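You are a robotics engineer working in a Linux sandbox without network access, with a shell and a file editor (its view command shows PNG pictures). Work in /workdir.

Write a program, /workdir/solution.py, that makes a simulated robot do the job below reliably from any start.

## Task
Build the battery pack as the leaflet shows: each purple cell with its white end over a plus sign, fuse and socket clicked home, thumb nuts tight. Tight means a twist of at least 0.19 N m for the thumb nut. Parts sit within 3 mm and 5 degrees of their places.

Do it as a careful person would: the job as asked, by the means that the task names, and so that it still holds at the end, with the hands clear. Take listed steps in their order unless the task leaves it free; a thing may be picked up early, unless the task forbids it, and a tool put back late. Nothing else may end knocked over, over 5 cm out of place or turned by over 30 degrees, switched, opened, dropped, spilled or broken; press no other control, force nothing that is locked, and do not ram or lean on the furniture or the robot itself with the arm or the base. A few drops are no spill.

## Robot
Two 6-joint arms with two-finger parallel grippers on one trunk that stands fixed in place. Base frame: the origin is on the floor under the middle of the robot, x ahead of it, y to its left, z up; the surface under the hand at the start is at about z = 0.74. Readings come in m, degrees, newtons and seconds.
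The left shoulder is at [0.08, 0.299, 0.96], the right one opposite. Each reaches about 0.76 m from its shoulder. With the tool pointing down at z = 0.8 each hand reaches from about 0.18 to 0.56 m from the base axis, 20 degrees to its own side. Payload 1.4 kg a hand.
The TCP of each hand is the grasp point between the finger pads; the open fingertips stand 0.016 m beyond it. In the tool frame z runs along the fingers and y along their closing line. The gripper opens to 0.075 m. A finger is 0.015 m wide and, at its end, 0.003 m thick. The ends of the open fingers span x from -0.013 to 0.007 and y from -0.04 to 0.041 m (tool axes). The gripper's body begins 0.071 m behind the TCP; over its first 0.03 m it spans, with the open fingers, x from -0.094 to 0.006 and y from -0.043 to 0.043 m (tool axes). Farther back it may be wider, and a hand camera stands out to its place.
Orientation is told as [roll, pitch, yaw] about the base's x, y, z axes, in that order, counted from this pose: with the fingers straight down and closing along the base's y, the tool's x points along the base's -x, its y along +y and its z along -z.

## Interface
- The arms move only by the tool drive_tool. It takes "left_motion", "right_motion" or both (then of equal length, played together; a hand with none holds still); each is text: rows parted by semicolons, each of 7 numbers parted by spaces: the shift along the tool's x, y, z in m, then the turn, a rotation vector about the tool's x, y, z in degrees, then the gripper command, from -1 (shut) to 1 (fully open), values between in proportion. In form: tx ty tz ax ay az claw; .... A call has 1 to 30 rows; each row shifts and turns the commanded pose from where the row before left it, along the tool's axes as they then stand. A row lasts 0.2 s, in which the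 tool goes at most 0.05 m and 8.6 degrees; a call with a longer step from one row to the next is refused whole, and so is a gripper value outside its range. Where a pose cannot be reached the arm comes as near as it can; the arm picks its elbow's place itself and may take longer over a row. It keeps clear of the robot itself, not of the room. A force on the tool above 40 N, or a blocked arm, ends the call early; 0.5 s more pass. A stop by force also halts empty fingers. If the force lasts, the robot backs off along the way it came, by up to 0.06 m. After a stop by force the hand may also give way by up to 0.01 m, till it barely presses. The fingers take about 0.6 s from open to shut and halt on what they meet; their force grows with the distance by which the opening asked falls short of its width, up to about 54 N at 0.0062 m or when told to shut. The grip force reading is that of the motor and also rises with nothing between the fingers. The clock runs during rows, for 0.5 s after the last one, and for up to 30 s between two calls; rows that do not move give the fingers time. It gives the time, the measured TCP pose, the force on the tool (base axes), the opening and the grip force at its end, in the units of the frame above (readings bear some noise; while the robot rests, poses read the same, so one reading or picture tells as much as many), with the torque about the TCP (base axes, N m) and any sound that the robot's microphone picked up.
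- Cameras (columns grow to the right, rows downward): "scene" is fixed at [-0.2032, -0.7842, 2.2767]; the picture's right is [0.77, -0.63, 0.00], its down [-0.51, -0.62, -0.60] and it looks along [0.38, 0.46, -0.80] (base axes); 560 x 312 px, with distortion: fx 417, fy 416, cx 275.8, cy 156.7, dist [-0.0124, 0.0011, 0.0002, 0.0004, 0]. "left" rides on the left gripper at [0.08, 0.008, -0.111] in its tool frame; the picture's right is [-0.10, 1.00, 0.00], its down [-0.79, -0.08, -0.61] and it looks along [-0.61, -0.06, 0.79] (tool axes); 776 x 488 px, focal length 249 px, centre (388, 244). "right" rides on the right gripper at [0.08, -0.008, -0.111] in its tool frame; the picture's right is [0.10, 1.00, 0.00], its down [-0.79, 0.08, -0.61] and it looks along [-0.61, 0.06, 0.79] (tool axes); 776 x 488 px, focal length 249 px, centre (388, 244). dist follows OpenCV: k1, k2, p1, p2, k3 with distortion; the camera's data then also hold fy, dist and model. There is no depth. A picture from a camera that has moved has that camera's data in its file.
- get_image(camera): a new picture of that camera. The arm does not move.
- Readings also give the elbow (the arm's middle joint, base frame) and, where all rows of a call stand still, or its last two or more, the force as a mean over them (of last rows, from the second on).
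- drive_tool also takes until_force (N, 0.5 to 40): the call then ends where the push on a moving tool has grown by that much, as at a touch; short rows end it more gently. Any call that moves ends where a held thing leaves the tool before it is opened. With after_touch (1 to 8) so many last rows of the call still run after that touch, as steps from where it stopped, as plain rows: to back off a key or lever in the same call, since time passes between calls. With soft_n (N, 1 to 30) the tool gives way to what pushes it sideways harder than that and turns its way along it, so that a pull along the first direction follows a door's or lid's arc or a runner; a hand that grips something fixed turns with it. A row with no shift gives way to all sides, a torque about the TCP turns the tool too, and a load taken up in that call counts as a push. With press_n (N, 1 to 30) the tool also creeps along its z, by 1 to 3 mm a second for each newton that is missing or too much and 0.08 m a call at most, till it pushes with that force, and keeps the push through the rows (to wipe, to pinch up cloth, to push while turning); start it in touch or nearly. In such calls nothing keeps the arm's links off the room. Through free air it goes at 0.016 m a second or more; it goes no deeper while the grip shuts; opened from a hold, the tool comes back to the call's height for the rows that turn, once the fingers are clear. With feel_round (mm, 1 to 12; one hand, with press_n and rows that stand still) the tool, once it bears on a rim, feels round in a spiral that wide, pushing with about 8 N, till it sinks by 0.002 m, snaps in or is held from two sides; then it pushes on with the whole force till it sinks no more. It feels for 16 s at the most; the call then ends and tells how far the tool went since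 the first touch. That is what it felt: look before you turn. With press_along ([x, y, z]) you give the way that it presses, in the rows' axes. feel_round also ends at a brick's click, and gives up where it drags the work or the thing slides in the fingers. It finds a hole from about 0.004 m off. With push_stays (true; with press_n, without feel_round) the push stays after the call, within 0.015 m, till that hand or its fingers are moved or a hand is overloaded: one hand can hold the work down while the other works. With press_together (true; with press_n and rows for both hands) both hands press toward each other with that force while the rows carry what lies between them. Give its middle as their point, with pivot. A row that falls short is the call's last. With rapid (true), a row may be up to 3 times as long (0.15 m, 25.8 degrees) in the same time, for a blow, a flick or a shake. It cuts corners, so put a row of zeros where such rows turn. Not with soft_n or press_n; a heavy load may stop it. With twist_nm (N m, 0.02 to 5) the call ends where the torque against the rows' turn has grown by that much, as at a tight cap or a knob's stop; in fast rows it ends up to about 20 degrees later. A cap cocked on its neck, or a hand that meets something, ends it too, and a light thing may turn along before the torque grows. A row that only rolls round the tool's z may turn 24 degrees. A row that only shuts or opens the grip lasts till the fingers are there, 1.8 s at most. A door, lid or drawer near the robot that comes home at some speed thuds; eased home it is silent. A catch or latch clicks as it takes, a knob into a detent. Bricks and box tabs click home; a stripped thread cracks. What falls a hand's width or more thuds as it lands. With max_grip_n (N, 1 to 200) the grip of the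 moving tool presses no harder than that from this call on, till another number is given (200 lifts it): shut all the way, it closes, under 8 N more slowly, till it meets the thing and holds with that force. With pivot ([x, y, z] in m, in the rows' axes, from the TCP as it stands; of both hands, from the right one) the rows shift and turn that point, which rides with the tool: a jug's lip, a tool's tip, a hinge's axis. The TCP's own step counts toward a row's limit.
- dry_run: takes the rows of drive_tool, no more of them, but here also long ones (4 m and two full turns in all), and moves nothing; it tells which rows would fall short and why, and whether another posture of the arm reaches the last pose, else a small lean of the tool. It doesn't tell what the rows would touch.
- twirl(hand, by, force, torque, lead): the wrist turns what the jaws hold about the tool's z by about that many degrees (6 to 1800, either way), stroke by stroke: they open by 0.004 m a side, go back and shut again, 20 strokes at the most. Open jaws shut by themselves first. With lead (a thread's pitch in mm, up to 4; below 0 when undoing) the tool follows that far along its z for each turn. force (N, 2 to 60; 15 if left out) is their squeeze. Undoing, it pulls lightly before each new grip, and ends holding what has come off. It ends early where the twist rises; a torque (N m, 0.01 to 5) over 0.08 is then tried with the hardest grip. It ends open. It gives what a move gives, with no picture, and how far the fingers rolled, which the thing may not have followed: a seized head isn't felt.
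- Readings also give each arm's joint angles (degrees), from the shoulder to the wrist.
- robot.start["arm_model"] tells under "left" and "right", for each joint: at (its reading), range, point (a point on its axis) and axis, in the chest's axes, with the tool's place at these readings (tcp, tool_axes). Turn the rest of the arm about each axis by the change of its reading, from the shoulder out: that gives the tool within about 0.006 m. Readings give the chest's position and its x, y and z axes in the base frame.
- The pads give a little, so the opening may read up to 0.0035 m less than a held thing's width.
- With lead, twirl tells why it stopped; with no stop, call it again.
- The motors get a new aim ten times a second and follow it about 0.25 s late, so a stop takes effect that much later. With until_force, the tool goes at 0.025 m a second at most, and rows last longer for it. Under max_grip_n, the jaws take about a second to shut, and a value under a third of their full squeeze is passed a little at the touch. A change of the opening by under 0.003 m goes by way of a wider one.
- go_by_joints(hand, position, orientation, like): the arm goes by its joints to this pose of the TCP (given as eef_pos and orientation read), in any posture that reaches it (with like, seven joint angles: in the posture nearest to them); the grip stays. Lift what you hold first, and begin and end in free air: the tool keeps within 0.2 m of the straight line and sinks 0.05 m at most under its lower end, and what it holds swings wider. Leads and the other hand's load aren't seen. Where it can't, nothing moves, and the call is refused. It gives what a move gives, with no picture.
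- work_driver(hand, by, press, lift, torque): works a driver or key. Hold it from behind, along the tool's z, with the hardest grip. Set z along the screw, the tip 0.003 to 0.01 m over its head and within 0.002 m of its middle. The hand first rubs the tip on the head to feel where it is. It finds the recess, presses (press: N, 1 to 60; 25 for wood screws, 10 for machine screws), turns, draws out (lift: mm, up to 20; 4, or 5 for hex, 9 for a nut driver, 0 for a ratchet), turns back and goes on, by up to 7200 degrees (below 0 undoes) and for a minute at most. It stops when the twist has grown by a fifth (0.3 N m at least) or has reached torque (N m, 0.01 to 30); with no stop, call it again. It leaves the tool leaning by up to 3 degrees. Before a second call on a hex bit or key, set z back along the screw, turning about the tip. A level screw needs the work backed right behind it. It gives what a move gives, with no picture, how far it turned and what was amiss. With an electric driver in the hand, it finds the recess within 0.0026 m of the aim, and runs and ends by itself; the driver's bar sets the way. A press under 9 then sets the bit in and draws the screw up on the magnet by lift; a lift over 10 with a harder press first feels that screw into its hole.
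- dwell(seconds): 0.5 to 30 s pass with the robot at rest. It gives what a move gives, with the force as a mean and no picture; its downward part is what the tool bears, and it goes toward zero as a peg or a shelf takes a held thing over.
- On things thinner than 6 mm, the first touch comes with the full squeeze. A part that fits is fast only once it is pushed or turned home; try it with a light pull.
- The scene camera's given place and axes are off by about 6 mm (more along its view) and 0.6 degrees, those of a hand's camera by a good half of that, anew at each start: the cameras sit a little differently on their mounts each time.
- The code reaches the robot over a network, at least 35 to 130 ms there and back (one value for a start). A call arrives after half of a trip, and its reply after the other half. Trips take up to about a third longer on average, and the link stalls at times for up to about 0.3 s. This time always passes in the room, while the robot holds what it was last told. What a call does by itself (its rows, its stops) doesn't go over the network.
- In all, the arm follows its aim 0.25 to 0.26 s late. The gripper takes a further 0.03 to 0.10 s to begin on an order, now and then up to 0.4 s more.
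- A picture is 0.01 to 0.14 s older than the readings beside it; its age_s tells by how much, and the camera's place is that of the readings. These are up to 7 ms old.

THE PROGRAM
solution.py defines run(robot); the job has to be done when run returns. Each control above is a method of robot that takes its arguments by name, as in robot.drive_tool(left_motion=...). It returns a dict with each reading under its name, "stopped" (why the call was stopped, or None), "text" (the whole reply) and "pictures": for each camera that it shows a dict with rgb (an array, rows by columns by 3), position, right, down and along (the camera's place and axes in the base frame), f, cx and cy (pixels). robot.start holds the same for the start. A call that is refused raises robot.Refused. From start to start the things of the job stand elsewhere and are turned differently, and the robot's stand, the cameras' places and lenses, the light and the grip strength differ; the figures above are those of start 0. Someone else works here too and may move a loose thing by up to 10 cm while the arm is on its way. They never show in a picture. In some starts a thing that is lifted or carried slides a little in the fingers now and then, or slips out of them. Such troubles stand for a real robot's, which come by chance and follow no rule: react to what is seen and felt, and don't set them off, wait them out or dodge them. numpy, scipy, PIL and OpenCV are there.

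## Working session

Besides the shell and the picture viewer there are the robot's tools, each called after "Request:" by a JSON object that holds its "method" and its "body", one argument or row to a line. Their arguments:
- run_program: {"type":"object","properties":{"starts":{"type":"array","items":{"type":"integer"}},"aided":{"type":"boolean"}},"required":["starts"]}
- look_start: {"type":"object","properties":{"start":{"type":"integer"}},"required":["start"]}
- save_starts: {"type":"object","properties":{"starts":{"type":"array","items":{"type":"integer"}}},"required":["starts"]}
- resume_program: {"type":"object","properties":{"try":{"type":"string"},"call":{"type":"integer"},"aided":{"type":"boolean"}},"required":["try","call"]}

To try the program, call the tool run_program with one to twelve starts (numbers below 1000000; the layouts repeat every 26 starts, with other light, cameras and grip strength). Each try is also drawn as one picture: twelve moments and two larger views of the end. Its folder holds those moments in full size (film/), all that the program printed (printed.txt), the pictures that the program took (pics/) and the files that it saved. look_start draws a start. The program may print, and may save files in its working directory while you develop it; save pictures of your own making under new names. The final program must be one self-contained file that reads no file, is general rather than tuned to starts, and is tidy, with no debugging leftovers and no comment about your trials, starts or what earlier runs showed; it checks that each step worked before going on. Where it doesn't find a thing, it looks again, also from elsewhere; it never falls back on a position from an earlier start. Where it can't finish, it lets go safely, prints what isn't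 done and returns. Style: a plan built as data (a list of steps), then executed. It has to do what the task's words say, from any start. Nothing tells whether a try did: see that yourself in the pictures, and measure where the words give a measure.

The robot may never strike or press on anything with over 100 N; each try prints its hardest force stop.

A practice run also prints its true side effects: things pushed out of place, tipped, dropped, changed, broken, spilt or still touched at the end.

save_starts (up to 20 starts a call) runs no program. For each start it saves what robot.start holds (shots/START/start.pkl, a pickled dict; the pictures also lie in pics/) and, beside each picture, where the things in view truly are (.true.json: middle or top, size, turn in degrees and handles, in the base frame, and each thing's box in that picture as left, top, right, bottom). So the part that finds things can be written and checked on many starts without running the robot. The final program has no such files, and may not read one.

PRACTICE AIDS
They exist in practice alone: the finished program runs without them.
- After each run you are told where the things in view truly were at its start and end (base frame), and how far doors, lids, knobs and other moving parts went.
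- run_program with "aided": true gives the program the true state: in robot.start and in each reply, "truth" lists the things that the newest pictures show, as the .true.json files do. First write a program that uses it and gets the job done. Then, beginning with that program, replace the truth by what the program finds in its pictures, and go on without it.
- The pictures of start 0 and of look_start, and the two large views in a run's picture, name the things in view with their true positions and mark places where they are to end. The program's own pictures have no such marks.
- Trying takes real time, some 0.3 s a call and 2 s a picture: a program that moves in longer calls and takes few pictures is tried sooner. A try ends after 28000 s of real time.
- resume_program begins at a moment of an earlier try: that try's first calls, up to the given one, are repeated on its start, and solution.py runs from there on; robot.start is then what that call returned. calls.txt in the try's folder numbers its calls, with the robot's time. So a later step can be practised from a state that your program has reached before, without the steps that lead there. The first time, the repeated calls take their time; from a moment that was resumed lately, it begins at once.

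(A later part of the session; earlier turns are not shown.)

```bash
cd /workdir/dev; cat src/l_job.py; cat main.py; cat ed.py
```

```text
from k_handle import *  # dev

# ---------------------------------------------------------------- the job

TRIES = 12


def build_plan(housing, plus_sides):
    """The leaflet's steps, as the seats to fill in their order."""
    seat = functools.partial(Seat, housing)

    def plate_seat(kind, side, leans, pivot):
        """A plate goes in with one end first, is drawn to the end wall, and then to its side wall."""
        way = np.multiply(((-6, -8, 46, -4.5, 0), (-6, -8, 30.5, -4.5, 0), (-6, 7, 30.5, -4.5, 0), (-6, 5, 14, 0, 0),
                           (4.5, 3, 14, 0, 0), (3, 2, 5, 0, 0), (1, 1, 0, 0, 0)), (side, 1, 1, 1, 1)).tolist()
        return seat(kind.name, kind, (36.4 * side, 40.45, 23.6), 0, 27, 8, grid(0, (0, 2, 4)), leans, pivot, [way])

    def cell_seat(i):
        """A cell goes in with either end first, is drawn to the plate there, and then laid level."""
        way = ((-5, 0, 44, 0, 12), (-5, 0, 31, 0, 12), (4, 0, 31, 0, 12), (4, 0, 25, 0, 2), (2.5, 0, 17, 0, 0), (0.5, 0, 0, 0, 0))
        drops = np.vstack([grid(0, (2, 4, 6, 8, 10)), grid((-2, 2), (5, 8)), grid((-4, 4), 8.5)])
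        return seat("cell %d" % (i + 1), CELL, (0, CELL_YS[i], 16.8), 90 - 90 * plus_sides[i], 32, 23, drops,
                    ways=[np.multiply(way, (side, 1, 1, 1, side)).tolist() for side in (1, -1)])

    return [
        plate_seat(BLUE_PLATE, 1, (0, 3, 6, 9, 12), (-2.6, 0, -16)),
        plate_seat(RED_PLATE, -1, (0, 2.5, 5), (-2.6, 0, 6)),
        *map(cell_seat, (0, 7, 1, 6, 2, 5, 3, 4)),
        seat("bar", BAR, (0, 42.2, 33.4), 0, 15, 6.5, grid(0, (0, 2)), (0, 3, 6, 9), (0, 0, -6.9)),
        seat("fuse", FUSE, (-22.2, -74.4, 25), 0, 11, 6, grid(0, (0, 2, 4, 6)), (0, 3, 6), (0, 0, -10), push=25, snaps=True),
        seat("socket", SOCKET, (-30.8, -103.75, 23.5), 0, 22, 8, grid(0, (0, 3, 6)), (0, 3), push=25, snaps=True),
        seat("board", BOARD, (18, -94.45, 29.5), 0, 10, 4.5, grid(0, (0, 2)), push=4),
        seat("lid", LID, (0, 0, 49), 0, 17, 6.5, grid(0, (0, 2)), (0, 3, 6, 9), (-27, 0, -6.5)),
        *(seat("thumb nut %d" % (i + 1), NUT, (*stud, 59.3), 0, 8, 4, push=6, thread=6.1)
          for i, stud in enumerate(STUDS[[0, 3, 1, 2]]))]


class Assembler(Handler):
    """Carries out the steps of the plan, checks each, and mends what went wrong."""

    def __init__(self, robot):
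        super().__init__(robot)
        self.placed, self.current, self.heard = [], None, 0

    @property
    def clicks(self):
        """The clicks since a part was last taken."""
        return sum(arm.clicks for arm in self.arms) - self.heard

    def loose(self):
        return [thing for thing in self.scene.things if thing.kind.holds and thing not in self.placed]

    def in_the_way(self, thing, reach):
        """The loose things within reach of a thing, the nearest first."""
        gaps = [(thing.distance(apply(other.pose, other.kind.skin[:, :3])).min(), other)
                for other in self.loose() if other is not thing]
        return [other for gap, other in sorted(gaps, key=lambda pair: pair[0]) if gap < reach]

    def next_move(self, seat):
        """The next move toward filling a seat; it may be one that clears something away. None: look first."""
        things = sorted((thing for thing in self.loose() if thing.kind is seat.kind), key=lambda thing: (
            thing is not self.current, lies_level(thing), np.linalg.norm(thing.place - seat.place)))
        if not things or not things[0].sure:
            self.make_sure(things[0] if things else Thing(seat.kind, seat.pose))
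            return None
        things = things[:4 if things[0] is not self.current and lies_level(things[0]) else 1]
        blockers = [other for other in self.in_the_way(things[0], 2.5) if other.place[2] > things[0].place[2] + 4
                    and np.linalg.norm(tipped_by(other.kind, other.pose, other.kind.rests[0])) > 0.08]
        if not blockers:
            try:
                return plan_move(self.scene, self.arms, things, seat)
            except Crowded:
                blockers = self.in_the_way(things[0], 45)
        for blocker in blockers:
            with contextlib.suppress(Trouble):
                return plan_move(self.scene, self.arms, [blocker])
        things[0].sure = False
        raise Trouble("the %s can't be reached" % seat.kind.name)

    def fetch(self, seat):
        """Gets a part for the seat into a hand, in a grasp with which it can be put in; unless it lies there already."""
        for _ in range(12):
            thing = self.current
            if thing and thing.kind is seat.kind and thing.sure and thing.failures % 2 and seat.holds(thing.pose):
                return thing
            move = self.next_move(seat)
            if move and not move.thing.sure:
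                self.make_sure(move.thing)
            elif move:
                self.current, self.heard = move.thing, self.heard + self.clicks
                self.take(move)
                if move.spare is None:
                    return move.thing
                self.put_away(move.spare)
        raise Trouble("no grasp takes the %s to its place" % seat.kind.name)

    def is_seated(self, seat, thing):
        """Looks whether a part sits in its seat: from where the hand is and, in doubt, from several sides."""
        def seen_in_seat(views):
            thing.pose = seat.home(left)
            fit = locate(self.scene, thing, views, 1.2, 2, seat.kind in (CELL, SOCKET), 4, 4)
            [show("seat %.2f" % fit.score, view, seat.place, 25 + 0.45 * seat.kind.size.max(), [(e, o)]) for view, e, o in zip(views, fit.edges, fit.own)]  # dev
            log("  seat", fit.score, fit.share, "miss", *seat.miss(fit.pose), difference(fit.pose, seat.home(fit.pose)) * [1, 1, 1, 57, 57, 57])  # dev
            thing.pose, thing.score = fit.pose, fit.score
            return fit.score * seat.holds(fit.pose)

        left = thing.pose
        if seen_in_seat([self.sight_housing(self.working)]) > FAIR_SCORE + 0.05:
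            return True
        views = self.close_views(thing)
        score, seated = seen_in_seat(views), thing.pose
        if score > FAIR_SCORE + 0.05:
            return True
        thing.pose = left
        thing.sure = self.look_closely(thing, views) > FAIR_SCORE
        log("  seat", thing.score, "miss", *seat.miss(thing.pose), difference(thing.pose, seat.home(thing.pose)) * [1, 1, 1, 57, 57, 57])  # dev
        if score > max(thing.score - 0.08, 0.3):
            thing.pose, thing.score = seated, max(score, FAINT_SCORE + 0.01)
        return seat.holds(thing.pose) and thing.score > FAINT_SCORE

    def bed_in(self, seat, thing):
        """Checks a part that has been left in its seat; presses it if it stands proud or has not clicked home."""
        for force in (25, 38, None) if seat.snaps else (10, 20, None):
            seated = self.is_seated(seat, thing)
            if self.clicks and (seated or thing.score < FAIR_SCORE) if seat.snaps else seated:
                return
            sideways, height = seat.miss(thing.pose)
            if not force or thing.score < FAINT_SCORE or sideways > 7 or height > seat.entry / 2 + 2:
                raise Trouble("the %s does not sit in its place" % seat.name)
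            self.press(thing, force)

    def tighten(self, seat, nut):
        """Screws a nut down till it is tight, and checks that it has come down on the lid."""
        nut.pose, down = seat.pose, copy.copy(seat)
        down.pose = shift(z=-seat.thread) @ seat.pose
        for _ in range(3):
            torque = self.screw_down(nut, nut.place[2] - down.pose[2, 3])
            if self.is_seated(down, nut) and torque > TIGHT_NM:
                return
            if down.miss(nut.pose)[0] > 5.5 or nut.score < FAINT_SCORE:
                raise Trouble("the %s has come off its stud" % seat.name)
        raise Stuck("the %s does not get tight" % seat.name)

    def recover(self):
        """After a trouble: puts away what the hand still holds, or notes where it fell."""
        if self.current:
            self.current.failures += 1
        if self.load and self.load.arm.gap > 0.8:
            try:
                self.back_off(self.load.arm)
                self.put_away()
            except Trouble:
                self.touch_down()
        if self.load:
            thing = self.load.thing
            self.let_go(min(self.load.arm.gap + 9, FULL_GAP))
            thing.pose, thing.score, thing.sure = pose(thing.place * [1, 1, 0]) @ thing.kind.rests[0], 0.0, False

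    def fill(self, seat):
        """Does one step of the plan."""
        self.current = None
        for _ in range(TRIES):
            try:
                thing = self.fetch(seat)
                if self.load:
                    self.insert(seat)
                self.bed_in(seat, thing)
                if seat.thread:
                    self.tighten(seat, thing)
                if seat.kind not in (NUT, *PLATES):
                    thing.pose = seat.home(thing.pose)
                self.placed.append(thing)
                return
            except (Trouble, ValueError) as trouble:
                print("%s: %s" % (seat.name, trouble))
                log("TROUBLE", trouble if isinstance(trouble, Trouble) else __import__("traceback").format_exc())  # dev
                self.recover()
        raise Stuck("the %s could not be put in" % seat.name)


def run(robot):
    assembler, plan = Assembler(robot), None
    try:
        plus_sides = assembler.survey()
        plan = build_plan(assembler.housing.pose, plus_sides)
        for seat in plan:
            assembler.fill(seat)
        print("The battery pack is built.")
    except (Trouble, Stuck, ValueError) as reason:
        undone = ", ".join(seat.name for seat in plan[len(assembler.placed):]) if plan else "all steps"
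        print("Stopped, as %s. Not done: %s." % (reason, undone))
    with contextlib.suppress(Trouble, ValueError):
        assembler.recover()
        assembler.park()
"""dev runner: the job with checkpoints, truth in the log, and resuming"""
from s2 import *
from l_job import *
def truth(R,kind,near):
    key={'lid':'lid','bar':'bar','blue plate':'plate','red plate':'plate'}.get(kind.name,kind.name)
    T=[(np.array(t['centre'])*1e3-[0,0,740],t.get('yaw'),t.get('tilt')) for t in (R.truth or []) if key in t['name']]
    return min(T,key=lambda t:np.linalg.norm(t[0]-near),default=None)
def start(robot):
    n=0;path=None
    if robot.start['clock']>1:
        R=json.load(open('/workdir/dev/resume.json'));path=min(list(R)[::-1],key=lambda f:round(abs(R[f]-robot.start["clock"]),1));n=int(path.split('ck_')[1].split('_')[0])
    robot=Recorder(robot,n);install(robot)
    mf=open('meas.pkl','wb')
    def meas(w,seat,fit,view):
        L=w.load;H=inv(w.housing.pose);E=inv(L.arm.error);now=E@L.pose;t=truth(robot,seat.kind,now[:3,3])
        pickle.dump(dict(n=robot.n,name=seat.name,side=L.arm.side,now=H@now,fit=H@E@fit.pose,taken=H@E@L.arm.tool@inv(L.taken),tool=H@E@L.arm.tool,truth=t,score=fit.score,H=w.housing.pose,err=L.arm.error),mf);mf.flush()
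    a_geom.HOOKS['meas']=meas
    if not path: w=Assembler(robot);w.plus=w.survey();w.views=None;log('plus',w.plus);return w
    w=load_state(path,robot);w.__class__=Assembler
    for k,v in dict(farthest=w.scene.corner[0]+300,placed=[],current=None,searches=0,heard=0,plus=PLUS_SIDES).items(): w.__dict__.setdefault(k,v)
    for t in w.scene.things: t.__dict__.setdefault('failures',0);t.__dict__.setdefault('sure',t.score>.75 and t.kind not in(FUSE,SOCKET,BOARD))
    for a in w.arms:
        a.robot=robot;a.read(robot.start)
        if 'goal' not in a.__dict__: a.goal,a.drag,a.lag=a.aim,np.zeros(6),np.zeros(6)
    return w
def run(robot,skip=(),last=99,tries=4):
    import l_job;l_job.TRIES=tries;stuck=0
    w=start(robot);R=w.arms[0].robot
    try:
        plan=[s for s in build_plan(w.housing.pose,w.plus)]
        w.step=getattr(w,'step',0)
        while w.step<min(len(plan),last):
            seat=plan[w.step]
            if w.step not in skip:
                checkpoint(w,seat.name)
                try: w.fill(seat)
                except Stuck as e:
                    log('STUCK',e);print('STUCK',e);stuck+=1
                    if stuck>2 or w.step<2: break
                log('truth',truth(R,seat.kind,seat.place),'seat',seat.place)
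            w.step+=1
        w.park();print('done')
    except Exception: log(traceback.format_exc());print(traceback.format_exc()[-300:])
    checkpoint(w,'end');import resource;log('mem',resource.getrusage(0).ru_maxrss//1000)
def sub(f,a,b,n=1):
    f=f if '.' in f else __import__('glob').glob('/workdir/dev/src/%s_*.py'%f)[0]
    s=open(f).read();assert s.count(a)>=1,(f,a);open(f,'w').write(s.replace(a,b) if n==0 else s.replace(a,b,n))
def between(f,a,b,new):
    f=f if '.' in f else __import__('glob').glob('/workdir/dev/src/%s_*.py'%f)[0]
    s=open(f).read();i=s.index(a);j=s.index(b,i) if b else len(s);open(f,'w').write(s[:i]+new+s[j:])
```

```bash
cd /workdir/dev; cat src/g_scene.py src/d_hand.py
```

```text
from f_calib import *  # dev

# ---------------------------------------------------------------- the scene and ways through it

# The hands keep ahead of the robot's trunk and shoulders, and of the plate of its stand, which juts out over the bench.
STAND_X, STAND_UNDERSIDE, STAND_TOP, TRUNK_X = 166.0, 50.0, 128.0, 100.0
SHOULDER_X, SHOULDER_Y, SHOULDER_Z, SHOULDER_RADIUS = 60.0, 299.0, 262.0, 80.0
WHOLE_BENCH = (130, -750), (800, 520)
TALLEST_PART = 42.0
# The end of the wrist's motor, which sticks out ahead of the wrist.
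MOTOR_REACH, MOTOR_RADIUS = 62.0, 38.0


def behind_stand(eyes, places):
    """How far each line of sight passes behind the front edge of the stand's plate."""
    share = np.clip((STAND_TOP - places[..., 2]) / np.maximum(eyes[..., 2] - places[..., 2], 1), 0, 1)
    return STAND_X - places[..., 0] - share * (eyes[..., 0] - places[..., 0])


def off_stand(ahead, high):
    """How far points are clear of the stand's plate."""
    return np.maximum(ahead - STAND_X, np.maximum(high - STAND_TOP, STAND_UNDERSIDE - high))


def stand_room(arm, joints):
    """How far the hand is clear of the stand's plate by the readings; the robot halts by these."""
    tools = arm.model.forward(joints)
    return off_stand(*(tools[..., i, :3] @ HAND_HULL.T + tools[..., i, 3:] for i in (0, 2))).min(-1)


class Thing:
    """A thing on the bench. Its score tells how well it has been seen there; `sure`, that it needs no closer look."""

    def __init__(self, kind, at):
        self.kind, self.pose, self.score, self.sure, self.failures = kind, at, 0.0, False, 0

    @property
    def place(self):
        return self.pose[:3, 3]

    def bounds(self):
        middle = apply(self.pose, self.kind.body.bounds.mean(0))
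        half = np.abs(self.pose[:3, :3]) @ self.kind.size / 2
        return middle - half, middle + half

    def distance(self, points):
        return self.kind.body.distance(apply(inv(self.pose), points))


class Scene:
    """What stands on the bench: things of known shape, and a map of the heights of all else."""

    def __init__(self):
        self.things, self.area, self.corner = [], None, None
        self.heights, self.wide_heights, self.bare = None, None, None

    def chart(self, views, least_height):
        """Maps the bench's edges, the tall things that stand around, and how far it is bare round each spot, parts aside."""
        def square(cells):
            return np.ones((cells, cells), np.uint8)

        overhead = Overhead(views, *WHOLE_BENCH, 5.0)
        heights = np.full((len(overhead.x), len(overhead.y)), 300, np.float32)
        for level, view in itertools.product((160, 120, 90, 60, 30, 0), views):
            bench = (overhead.layer(view, level) == BENCH).astype(np.uint8)
            heights[cv2.morphologyEx(bench, cv2.MORPH_OPEN, square(5)) > 0] = level
        heights[overhead.share((BLACK, PURPLE), 0) > 0.6] = 0
        bare = (overhead.share((BENCH,), 0) > 0.6).astype(np.uint8)
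        wide = cv2.morphologyEx(bare, cv2.MORPH_OPEN, square(4))
        front, left = np.flatnonzero(wide.sum(1) > 15)[0], np.flatnonzero(wide.sum(0) > 8)[-1]
        heights[:front + 8], heights[:, left - 6:] = 0, 0
        for thing in self.things:
            cells = np.column_stack(overhead.cells(apply(thing.pose, thing.kind.body.corners))[::-1])
            outline = cv2.convexHull(cells.astype(np.int32))
            cv2.fillConvexPoly(heights, outline, 0)
            if thing.kind.holds and not self.ground(thing.place):
                cv2.polylines(cv2.fillConvexPoly(bare, outline, 1), [outline], True, 1, 4)
        heights = cv2.morphologyEx(heights * (heights > 60), cv2.MORPH_OPEN, square(11))
        self.heights = np.maximum(cv2.morphologyEx(heights, cv2.MORPH_CLOSE, square(13)), least_height)
        self.wide_heights = cv2.dilate(self.heights, cv2.getStructuringElement(cv2.MORPH_ELLIPSE, (15, 15)))
        self.bare = overhead.step * cv2.distanceTransform(np.pad(bare[1:-1, 1:-1], 1), cv2.DIST_L2, 3)
        self.area, self.corner = Overhead([], *WHOLE_BENCH, overhead.step), (overhead.x[front], overhead.y[left])

    def around(self, place, reach, skip=()):
        """The shapes and poses of the things near a place."""
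        return [(thing.kind.shape, thing.pose) for thing in self.things
                if thing not in skip and thing.kind not in (MAT, TRAY)
                and np.linalg.norm(np.clip(place, *thing.bounds()) - place) < reach]

    def behind(self, thing, place, reach):
        """The same, for the things that may hide a thing at that place or show round it. The lid veils them all."""
        return [] if thing.kind is LID else self.around(place, reach, [thing])

    def on_bench(self, place):
        return place[0] > self.corner[0] and place[1] < self.corner[1]

    def is_tall(self, place):
        return self.heights[self.area.cells(place)] > 60

    def wrist_room(self, arm, joints):
        """How far the wrist's motor stays above the tall things."""
        if not self.area:
            return np.full(joints.shape[:-1], np.inf)
        end = (arm.base @ arm.model.frames(joints)[4] @ (-MOTOR_REACH, 0, 0, 1))[..., :3]
        return end[..., 2] - MOTOR_RADIUS - self.wide_heights[self.area.cells(end)]

    def ground(self, place):
        """The height of the bench, or of the mat or tray on it."""
        return max([0.0] + [thing.kind.body.solids[0].corners[:, 2].max() for thing in self.things
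                            if thing.kind in (MAT, TRAY) and thing.distance([[*place[:2], thing.place[2] + 2]])[0] < 0])

    def clearance(self, frames, points, skip=(), enough=15.0, floor=0.0):
        """For each frame: the room that points riding on it have, beyond what they need."""
        frames = np.reshape(frames, (-1, 4, 4))
        world = (points[:, :3] @ frames[:, :3, :3].transpose(0, 2, 1) + frames[:, None, :3, 3]).astype(np.float32)
        ahead, high = world[..., 0], world[..., 2]
        room = np.minimum(off_stand(ahead, high), np.minimum(high - floor, ahead - TRUNK_X))
        shoulder = np.hypot(ahead - SHOULDER_X, np.abs(world[..., 1]) - SHOULDER_Y) - SHOULDER_RADIUS
        room = np.minimum(room, np.maximum(shoulder, high - SHOULDER_Z))
        if self.area:
            room = np.minimum(room, high - self.heights[self.area.cells(world)])
        room = (room - points[:, 3]).min(1, initial=enough)
        frame, point = np.nonzero((high < 75 + enough) & (room > -3)[:, None])
        world = world[frame, point]
        for thing in self.things:
            if thing not in skip:
                low, high = thing.bounds()
                near = np.flatnonzero(((world > low - enough - 8) & (world < high + enough + 8)).all(1))
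                for batch in np.array_split(near, len(near) // 4000 + 1) if len(near) else ():
                    distance = thing.distance(world[batch])
                    np.minimum.at(room, frame[batch], distance - points[point[batch], 3])
        return room

    @staticmethod
    def raised(arm, joints, height, drawn_in=0.0):
        """Joints with the tool at least at that height, and drawn in by so much; by more where the arm is too short."""
        tool = arm.tool_at(joints)
        rise = max(height - tool[2, 3], 0)
        inward = unit((arm.model.foot - tool[:3, 3]) * [1, 1, 0])
        options = arm.joints_for(np.array([shift(*rise * (Z + k * inward) + drawn_in * inward) @ tool
                                           for k in (0, 0.15, 0.3, 0.6)]))
        return arm.model.clip(options[np.argmax(np.minimum(arm.model.slack(options), 1))])

    def way(self, arm, goal, points, skip=()):
        """Joint waypoints to the goal that keep the points clear of all things, also of unseen parts.

        A route is a height, and how far the arm is drawn in on leaving and on arriving; the lowest and straightest
        one with room enough is taken. It may begin in a tight spot, but then gets no tighter."""
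        def lifted(joints, height, drawn_in):
            """From an end of the way up to the route; by the stand, this goes forward first."""
            low = arm.tool_at(joints)[2, 3]
            out = min(drawn_in, 0)
            steps = [(0, 0), *((z, out) for z in np.arange(low, height, 25)), (height, out), (height, drawn_in)]
            return [self.raised(arm, joints, *step) for step in steps]

        def room_on(waypoints, may_begin_tight):
            path = np.vstack([np.linspace(a, b, int(np.abs(b - a).max() / 1.5) + 1)
                              for a, b in zip(waypoints, waypoints[1:])] + [goal])
            rooms, wrist = self.clearance(arm.tool_at(path), points, skip, floor=TALLEST_PART - 12), self.wrist_room(arm, path)
            rooms = np.min([rooms, wrist + 12 - min(wrist[0], wrist[-1], 12), stand_room(arm, path) + 2], 0)
            if rooms.min() < 0 and may_begin_tight:
                return max(rooms.min(), min(rooms[np.argmax(rooms >= 0):].min(), rooms.min() - rooms[0] + 1, 0))
            return rooms.min()

        straight = [(height, 0, 0) for height in (0, 55, 70, 85, 100, 120, 145, 180, 220)]
        bent = [(height, *bend) for bend in ((50, 50), (0, 70), (70, 0), (120, 120), (-30, -30), (0, -80), (-80, 0))
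                for height in (90, 145, 220)]
        most, best = -np.inf, None
        for height, leaving, arriving in straight + bent:
            waypoints = np.array(lifted(arm.goal, height, leaving) + lifted(goal, height, arriving)[::-1] + [goal])
            room = room_on(waypoints, height >= 90)
            if room > most + 2 * (most >= 0):
                most, best = room, waypoints
            if room >= 12 or most >= 5 and (height, leaving, arriving) == straight[-1]:
                break
        if most < 0:
            raise Trouble("there is no free way for the %s arm" % arm.side)
        return best

    def viewpoints(self, arm, target, spots):
        """Free joint poses in which the target lies at one of the spots of the tool's frame."""
        bearing = heading(target - arm.model.foot)
        turns = np.array([tool_pose(target, bearing + yaw, forward)
                          for yaw in range(-100, 101, 20) for forward in (-32, -15, 0, 15, 30, 42, 54)])
        tools = np.concatenate([turns @ shift(*-np.array(spot, float)) for spot in spots])
        joints = arm.joints_for(tools)
        good = np.flatnonzero((arm.model.slack(joints) > 5) & (self.wrist_room(arm, joints) > 5) & (stand_room(arm, joints) > 10)
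                              & (behind_stand((tools @ arm.mount)[:, :3, 3], target) < -10))
        good = good[self.clearance(tools[good], hand_points(FULL_GAP), floor=TALLEST_PART - 18) >= 14]
        return joints[good], tools[good] @ arm.mount
from b_arm import *  # dev
from c_vision import *  # dev

# ---------------------------------------------------------------- the hand

# Friction leaves each joint so many degrees behind its aim.
DEAD_BANDS = np.array([0.05, 0.3, 0.1, 0.5, 0.45, 0.5])
FULL_GAP = 75.0
TIP = 16.0
# Sections of a finger: tool z, front x, outer and inner face counted from half the gap.
FINGER_SECTIONS = ((TIP, -5.4, 2.74, 0.13), (2, -18, 5.24, 0.13), (-11, -29.8, 7.63, 0.96),
                   (-40, -56.4, 19.84, 2.88), (-54, -72, 28, 3.0))
FINGER_BACK = 5.65
FINGER_CORNERS = 16
HAND_HULL = np.vstack([grid((-95, 8), (-43, 43), (-58, -80, -100)), grid((-78, 7), (-48, 48), -60),
                       grid(95, (-20, 20), (-104, -132))])


class Trouble(Exception):
    """A step went wrong."""


class Stuck(Exception):
    """Trying again won't help."""


def hand_shape(gap):
    solids = [box((-94, 3), (-42, 42), (-66, -85), "hand", 0),
              box((-80, -7), (-39, 39), (-85, -104), "hand", 0),
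              rod(2, (-43, 0), 31, (-100, -210), "hand", 0)]
    for side in (1, -1):
        for k in range(4):
            corners = [(x, side * (gap / 2 + y), z) for z, front, outer, inner in FINGER_SECTIONS[k:k + 2]
                       for x, y in ((front, inner), (FINGER_BACK, inner), (FINGER_BACK, outer), (front, inner + 1.5))]
            edges = [(0, 4), (2, 6)] * (k < 3) + [(0, 1), (1, 2), (2, 3), (3, 0)] * (k == 0)
            solids.append(hull(corners, "hand", edges, 1.5))
        solids.append(box((-80, 7), (0, side * (gap / 2 + 29)), (-54, -72), "hand", 0))
    return Shape(solids)


@functools.lru_cache(maxsize=64)
def hand_points(gap):
    """Points on the hand and its camera, the fingers' corners last; a fourth column has the room that each needs."""
    points = [grid(np.linspace(-95, 8, 6), np.linspace(-43, 43, 5), (-58, -100)),
              grid((-78, -35, 7), (-gap / 2 - 29, gap / 2 + 29), (-54, -72)),
              grid((70, 95), (-20, 0, 20), (-104, -132)), grid((20, 45), (-15, 15), -116),
              grid((-75, -43, -11), (-31, 0, 31), (-140, -190))]
    corners = []
    for side in (1, -1):
        rings = [[(x, side * (gap / 2 + y), z) for x, y in (
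            (front, inner), (FINGER_BACK, inner), (FINGER_BACK, outer), (front / 2, 0.8 * outer), (front, inner + 1.5))]
            for z, front, outer, inner in FINGER_SECTIONS]
        corners += [np.array(ring)[[2, 4]] for ring in rings[:4]]
        points += [rings[0], along(*rings[0][:2], 2.5)[0], along(rings[0][2], rings[0][4], 2.5)[0]]
        for step, lower, upper in zip((2.5, 4, 8, 12), rings, rings[1:]):
            points += [along(a, b, step)[0] for a, b in zip(lower, upper)]
    points = np.vstack(points + corners)
    return np.c_[points, 0.04 * np.hypot(points[:, 0], points[:, 2] - TIP)]


def reported_camera(picture):
    axes = Rotation.from_matrix(np.array([picture[k] for k in ("right", "down", "along")]).T).as_matrix()
    return pose(np.array(picture["position"]) * 1000 - BENCH_Z * Z, axes)


class Arm:
    """One arm. Its poses are true poses: the readings, corrected by the calibration.

    goal: where the joints are meant to be. aim: what the motors are told for that. drag: on which side of its
    dead band each joint is, from -1 to 1. lag: what else keeps them off their aim. error: the move that takes
    the scene to where this arm, as it stands, sees it."""

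    def __init__(self, robot, side):
        self.robot, self.side = robot, side
        self.sign = 1 if side == "left" else -1
        self.model = Kinematics(robot.start, side)
        self.offsets, self.give, self.base = np.zeros(6), USUAL_GIVE, np.eye(4)
        self.clicks = 0
        self.read(robot.start)
        self.told_mount = inv(self.model.forward(self.joints)) @ reported_camera(robot.start["pictures"][side])
        self.mount, self.balance, self.sharpness = self.told_mount, np.ones(3, np.float32), 1.0
        self.goal, self.aim, self.drag, self.lag = self.joints, self.joints, np.zeros(6), np.zeros(6)
        self.error = np.eye(4)
        self.opening, self.astray = FULL_GAP, False

    def read(self, reply):
        name = self.side + "_"
        axes = Rotation.from_euler("xyz", reply[name + "orientation"], degrees=True).as_matrix()
        told = pose(np.array(reply[name + "eef_pos"]) * 1000 - BENCH_Z * Z, axes) @ POINTING_DOWN
        self.joints = self.model.inverse(told)
        self.gap = reply[name + "finger_gap"] * 1000
        self.force = np.array(reply[name + "wrist_force"])
        self.moment = np.array(reply[name + "moment"])
        self.stopped = reply["stopped"] or ("out of reach" if "out of reach" in reply["text"] else None)
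        self.clicks += "snap" in reply["text"] or "click" in reply["text"]
        extra = [l for l in reply["text"].split("\n") if not l.startswith(("stops so far", "left_", "right_", "chest", "clock", "left joints allow", "right joints allow"))]  # dev
        if self.stopped or extra: log("    TEXT", self.stopped, "|", extra)  # dev

    def tool_at(self, joints):
        return self.base @ self.model.forward(joints + self.offsets + self.give * self.model.weight_torques(joints))

    def joints_for(self, tools):
        joints = self.model.inverse(inv(self.base) @ tools) - self.offsets
        return joints - self.give * self.model.weight_torques(joints)

    @property
    def tool(self):
        return self.tool_at(self.joints)

    @property
    def meant(self):
        return self.tool_at(self.goal)

    def send(self, aims, **options):
        """Plays one row for each joint aim. Tells whether they all ran."""
        tools = self.model.forward(np.vstack([self.aim, aims]))
        claw = np.clip(2 * self.opening / FULL_GAP - 1, -1, 1)
        rows = [" ".join(f"{v:.6f}" for v in (*step[:3, 3] / 1000, *np.degrees(rotvec(step)), claw))
                for step in inv(tools[:-1]) @ tools[1:]]
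        for first in range(0, len(rows), 30):
            motion = {self.side + "_motion": "; ".join(rows[first:first + 30])}
            try:
                self.read(self.robot.drive_tool(**motion, **options))
            except self.robot.Refused as refusal:
                self.stopped = str(refusal)
                log("REFUSED", refusal)  # dev
            if self.stopped or "press_n" in options:
                self.goal, self.aim, self.drag, self.astray = self.joints, self.joints, np.zeros(6), True
                return False
        self.aim = aims[-1]
        return True

    def play(self, goals, **options):
        """Takes the joints through one goal a row, aiming beyond each by their dead bands."""
        aims, side = [], self.drag
        for goal in goals:
            side = np.clip(side + (goal - self.goal) / 0.08, -1, 1)
            self.goal, self.drag = goal, self.drag + np.clip(side - self.drag, -0.7, 0.7)
            aims.append(goal + self.lag + DEAD_BANDS * self.drag)
        return self.send(aims, **options)

    def get_bearings(self):
        """Rows are steps from the last aim. After a stop, this sets that aim anew; the hand must be in free air."""
        tool = self.model.forward(self.joints)
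        angles = Rotation.from_matrix((tool @ POINTING_DOWN)[:3, :3]).as_euler("xyz", degrees=True)
        aim = self.joints
        with contextlib.suppress(self.robot.Refused):
            self.read(self.robot.go_by_joints(hand=self.side, orientation=angles.tolist(),
                                              position=((tool[:3, 3] + BENCH_Z * Z) / 1000).tolist()))
            self.goal, self.aim, self.drag, self.astray = aim, aim, np.zeros(6), False

    def follow(self, waypoints, pace=30.0, **options):
        """Goes through joint waypoints, at some `pace` mm a row at most, starting and ending smoothly."""
        corners = np.vstack([self.goal, waypoints])
        fine = np.vstack([np.linspace(a, b, 8, endpoint=False) for a, b in zip(corners, corners[1:])] + [corners[-1]])
        tools = self.model.forward(fine)
        steps = inv(tools[:-1]) @ tools[1:]
        turns = np.degrees(Rotation.from_matrix(steps[:, :3, :3]).magnitude())
        rows = np.maximum(np.linalg.norm(steps[:, :3, 3], axis=1) / pace, turns / min(7.5, pace / 3))
        rows = np.r_[0, np.cumsum(rows + 1e-9)]
        count = int(np.ceil(rows[-1])) + 4
        speeds = np.minimum(1, (np.minimum(np.arange(count), np.arange(count)[::-1]) + 0.5) / 3.5)
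        marks = np.cumsum(speeds) / speeds.sum() * rows[-1]
        return self.play(np.array([np.interp(marks, rows, column) for column in fine.T]).T, **options)

    def glide(self, target, pace=8.0, **options):
        """Goes straight to a tool pose."""
        start = self.meant
        tools = [nudged(start, share * difference(target, start)) for share in np.linspace(0.1, 1, 10)]
        return self.follow(self.model.clip(self.joints_for(np.array(tools))), pace, **options)

    def learn_lag(self, trust):
        """After a free move: notes how far the joints stay from their goal."""
        self.lag = self.lag + trust * (self.goal - self.joints)

    def bear_down(self, force, slide=None, **options):
        """Presses straight down, and slides meanwhile if told to; the rows' axes are those of the readings."""
        here, below = self.model.forward(self.joints_for(np.array([self.tool, shift(z=-5) @ self.tool])))
        moves = np.zeros((3, 3)) if slide is None else np.outer(np.linspace(-0.4, 1, 30).clip(0), slide)
        joints = self.joints_for(np.array([shift(*move) @ self.tool for move in moves]))
        self.send(self.aim + joints - joints[0], press_n=force,
                  press_along=unit((inv(here) @ below)[:3, 3]).tolist(), **options)

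    def grip(self, opening, **options):
        self.opening = opening
        return self.send([self.aim], **options)

    def look(self):
        picture = self.robot.get_image(camera=self.side)["pictures"][self.side]
        view = View(picture, None)
        view.arm, view.gap = self, self.gap
        view.joints = self.model.inverse(reported_camera(picture) @ inv(self.told_mount))
        self.situate(view)
        return view

    def situate(self, view):
        view.camera = self.tool_at(view.joints) @ self.mount
        view.balance = self.balance
        view.riders = [(hand_shape(view.gap), inv(self.mount))]
```

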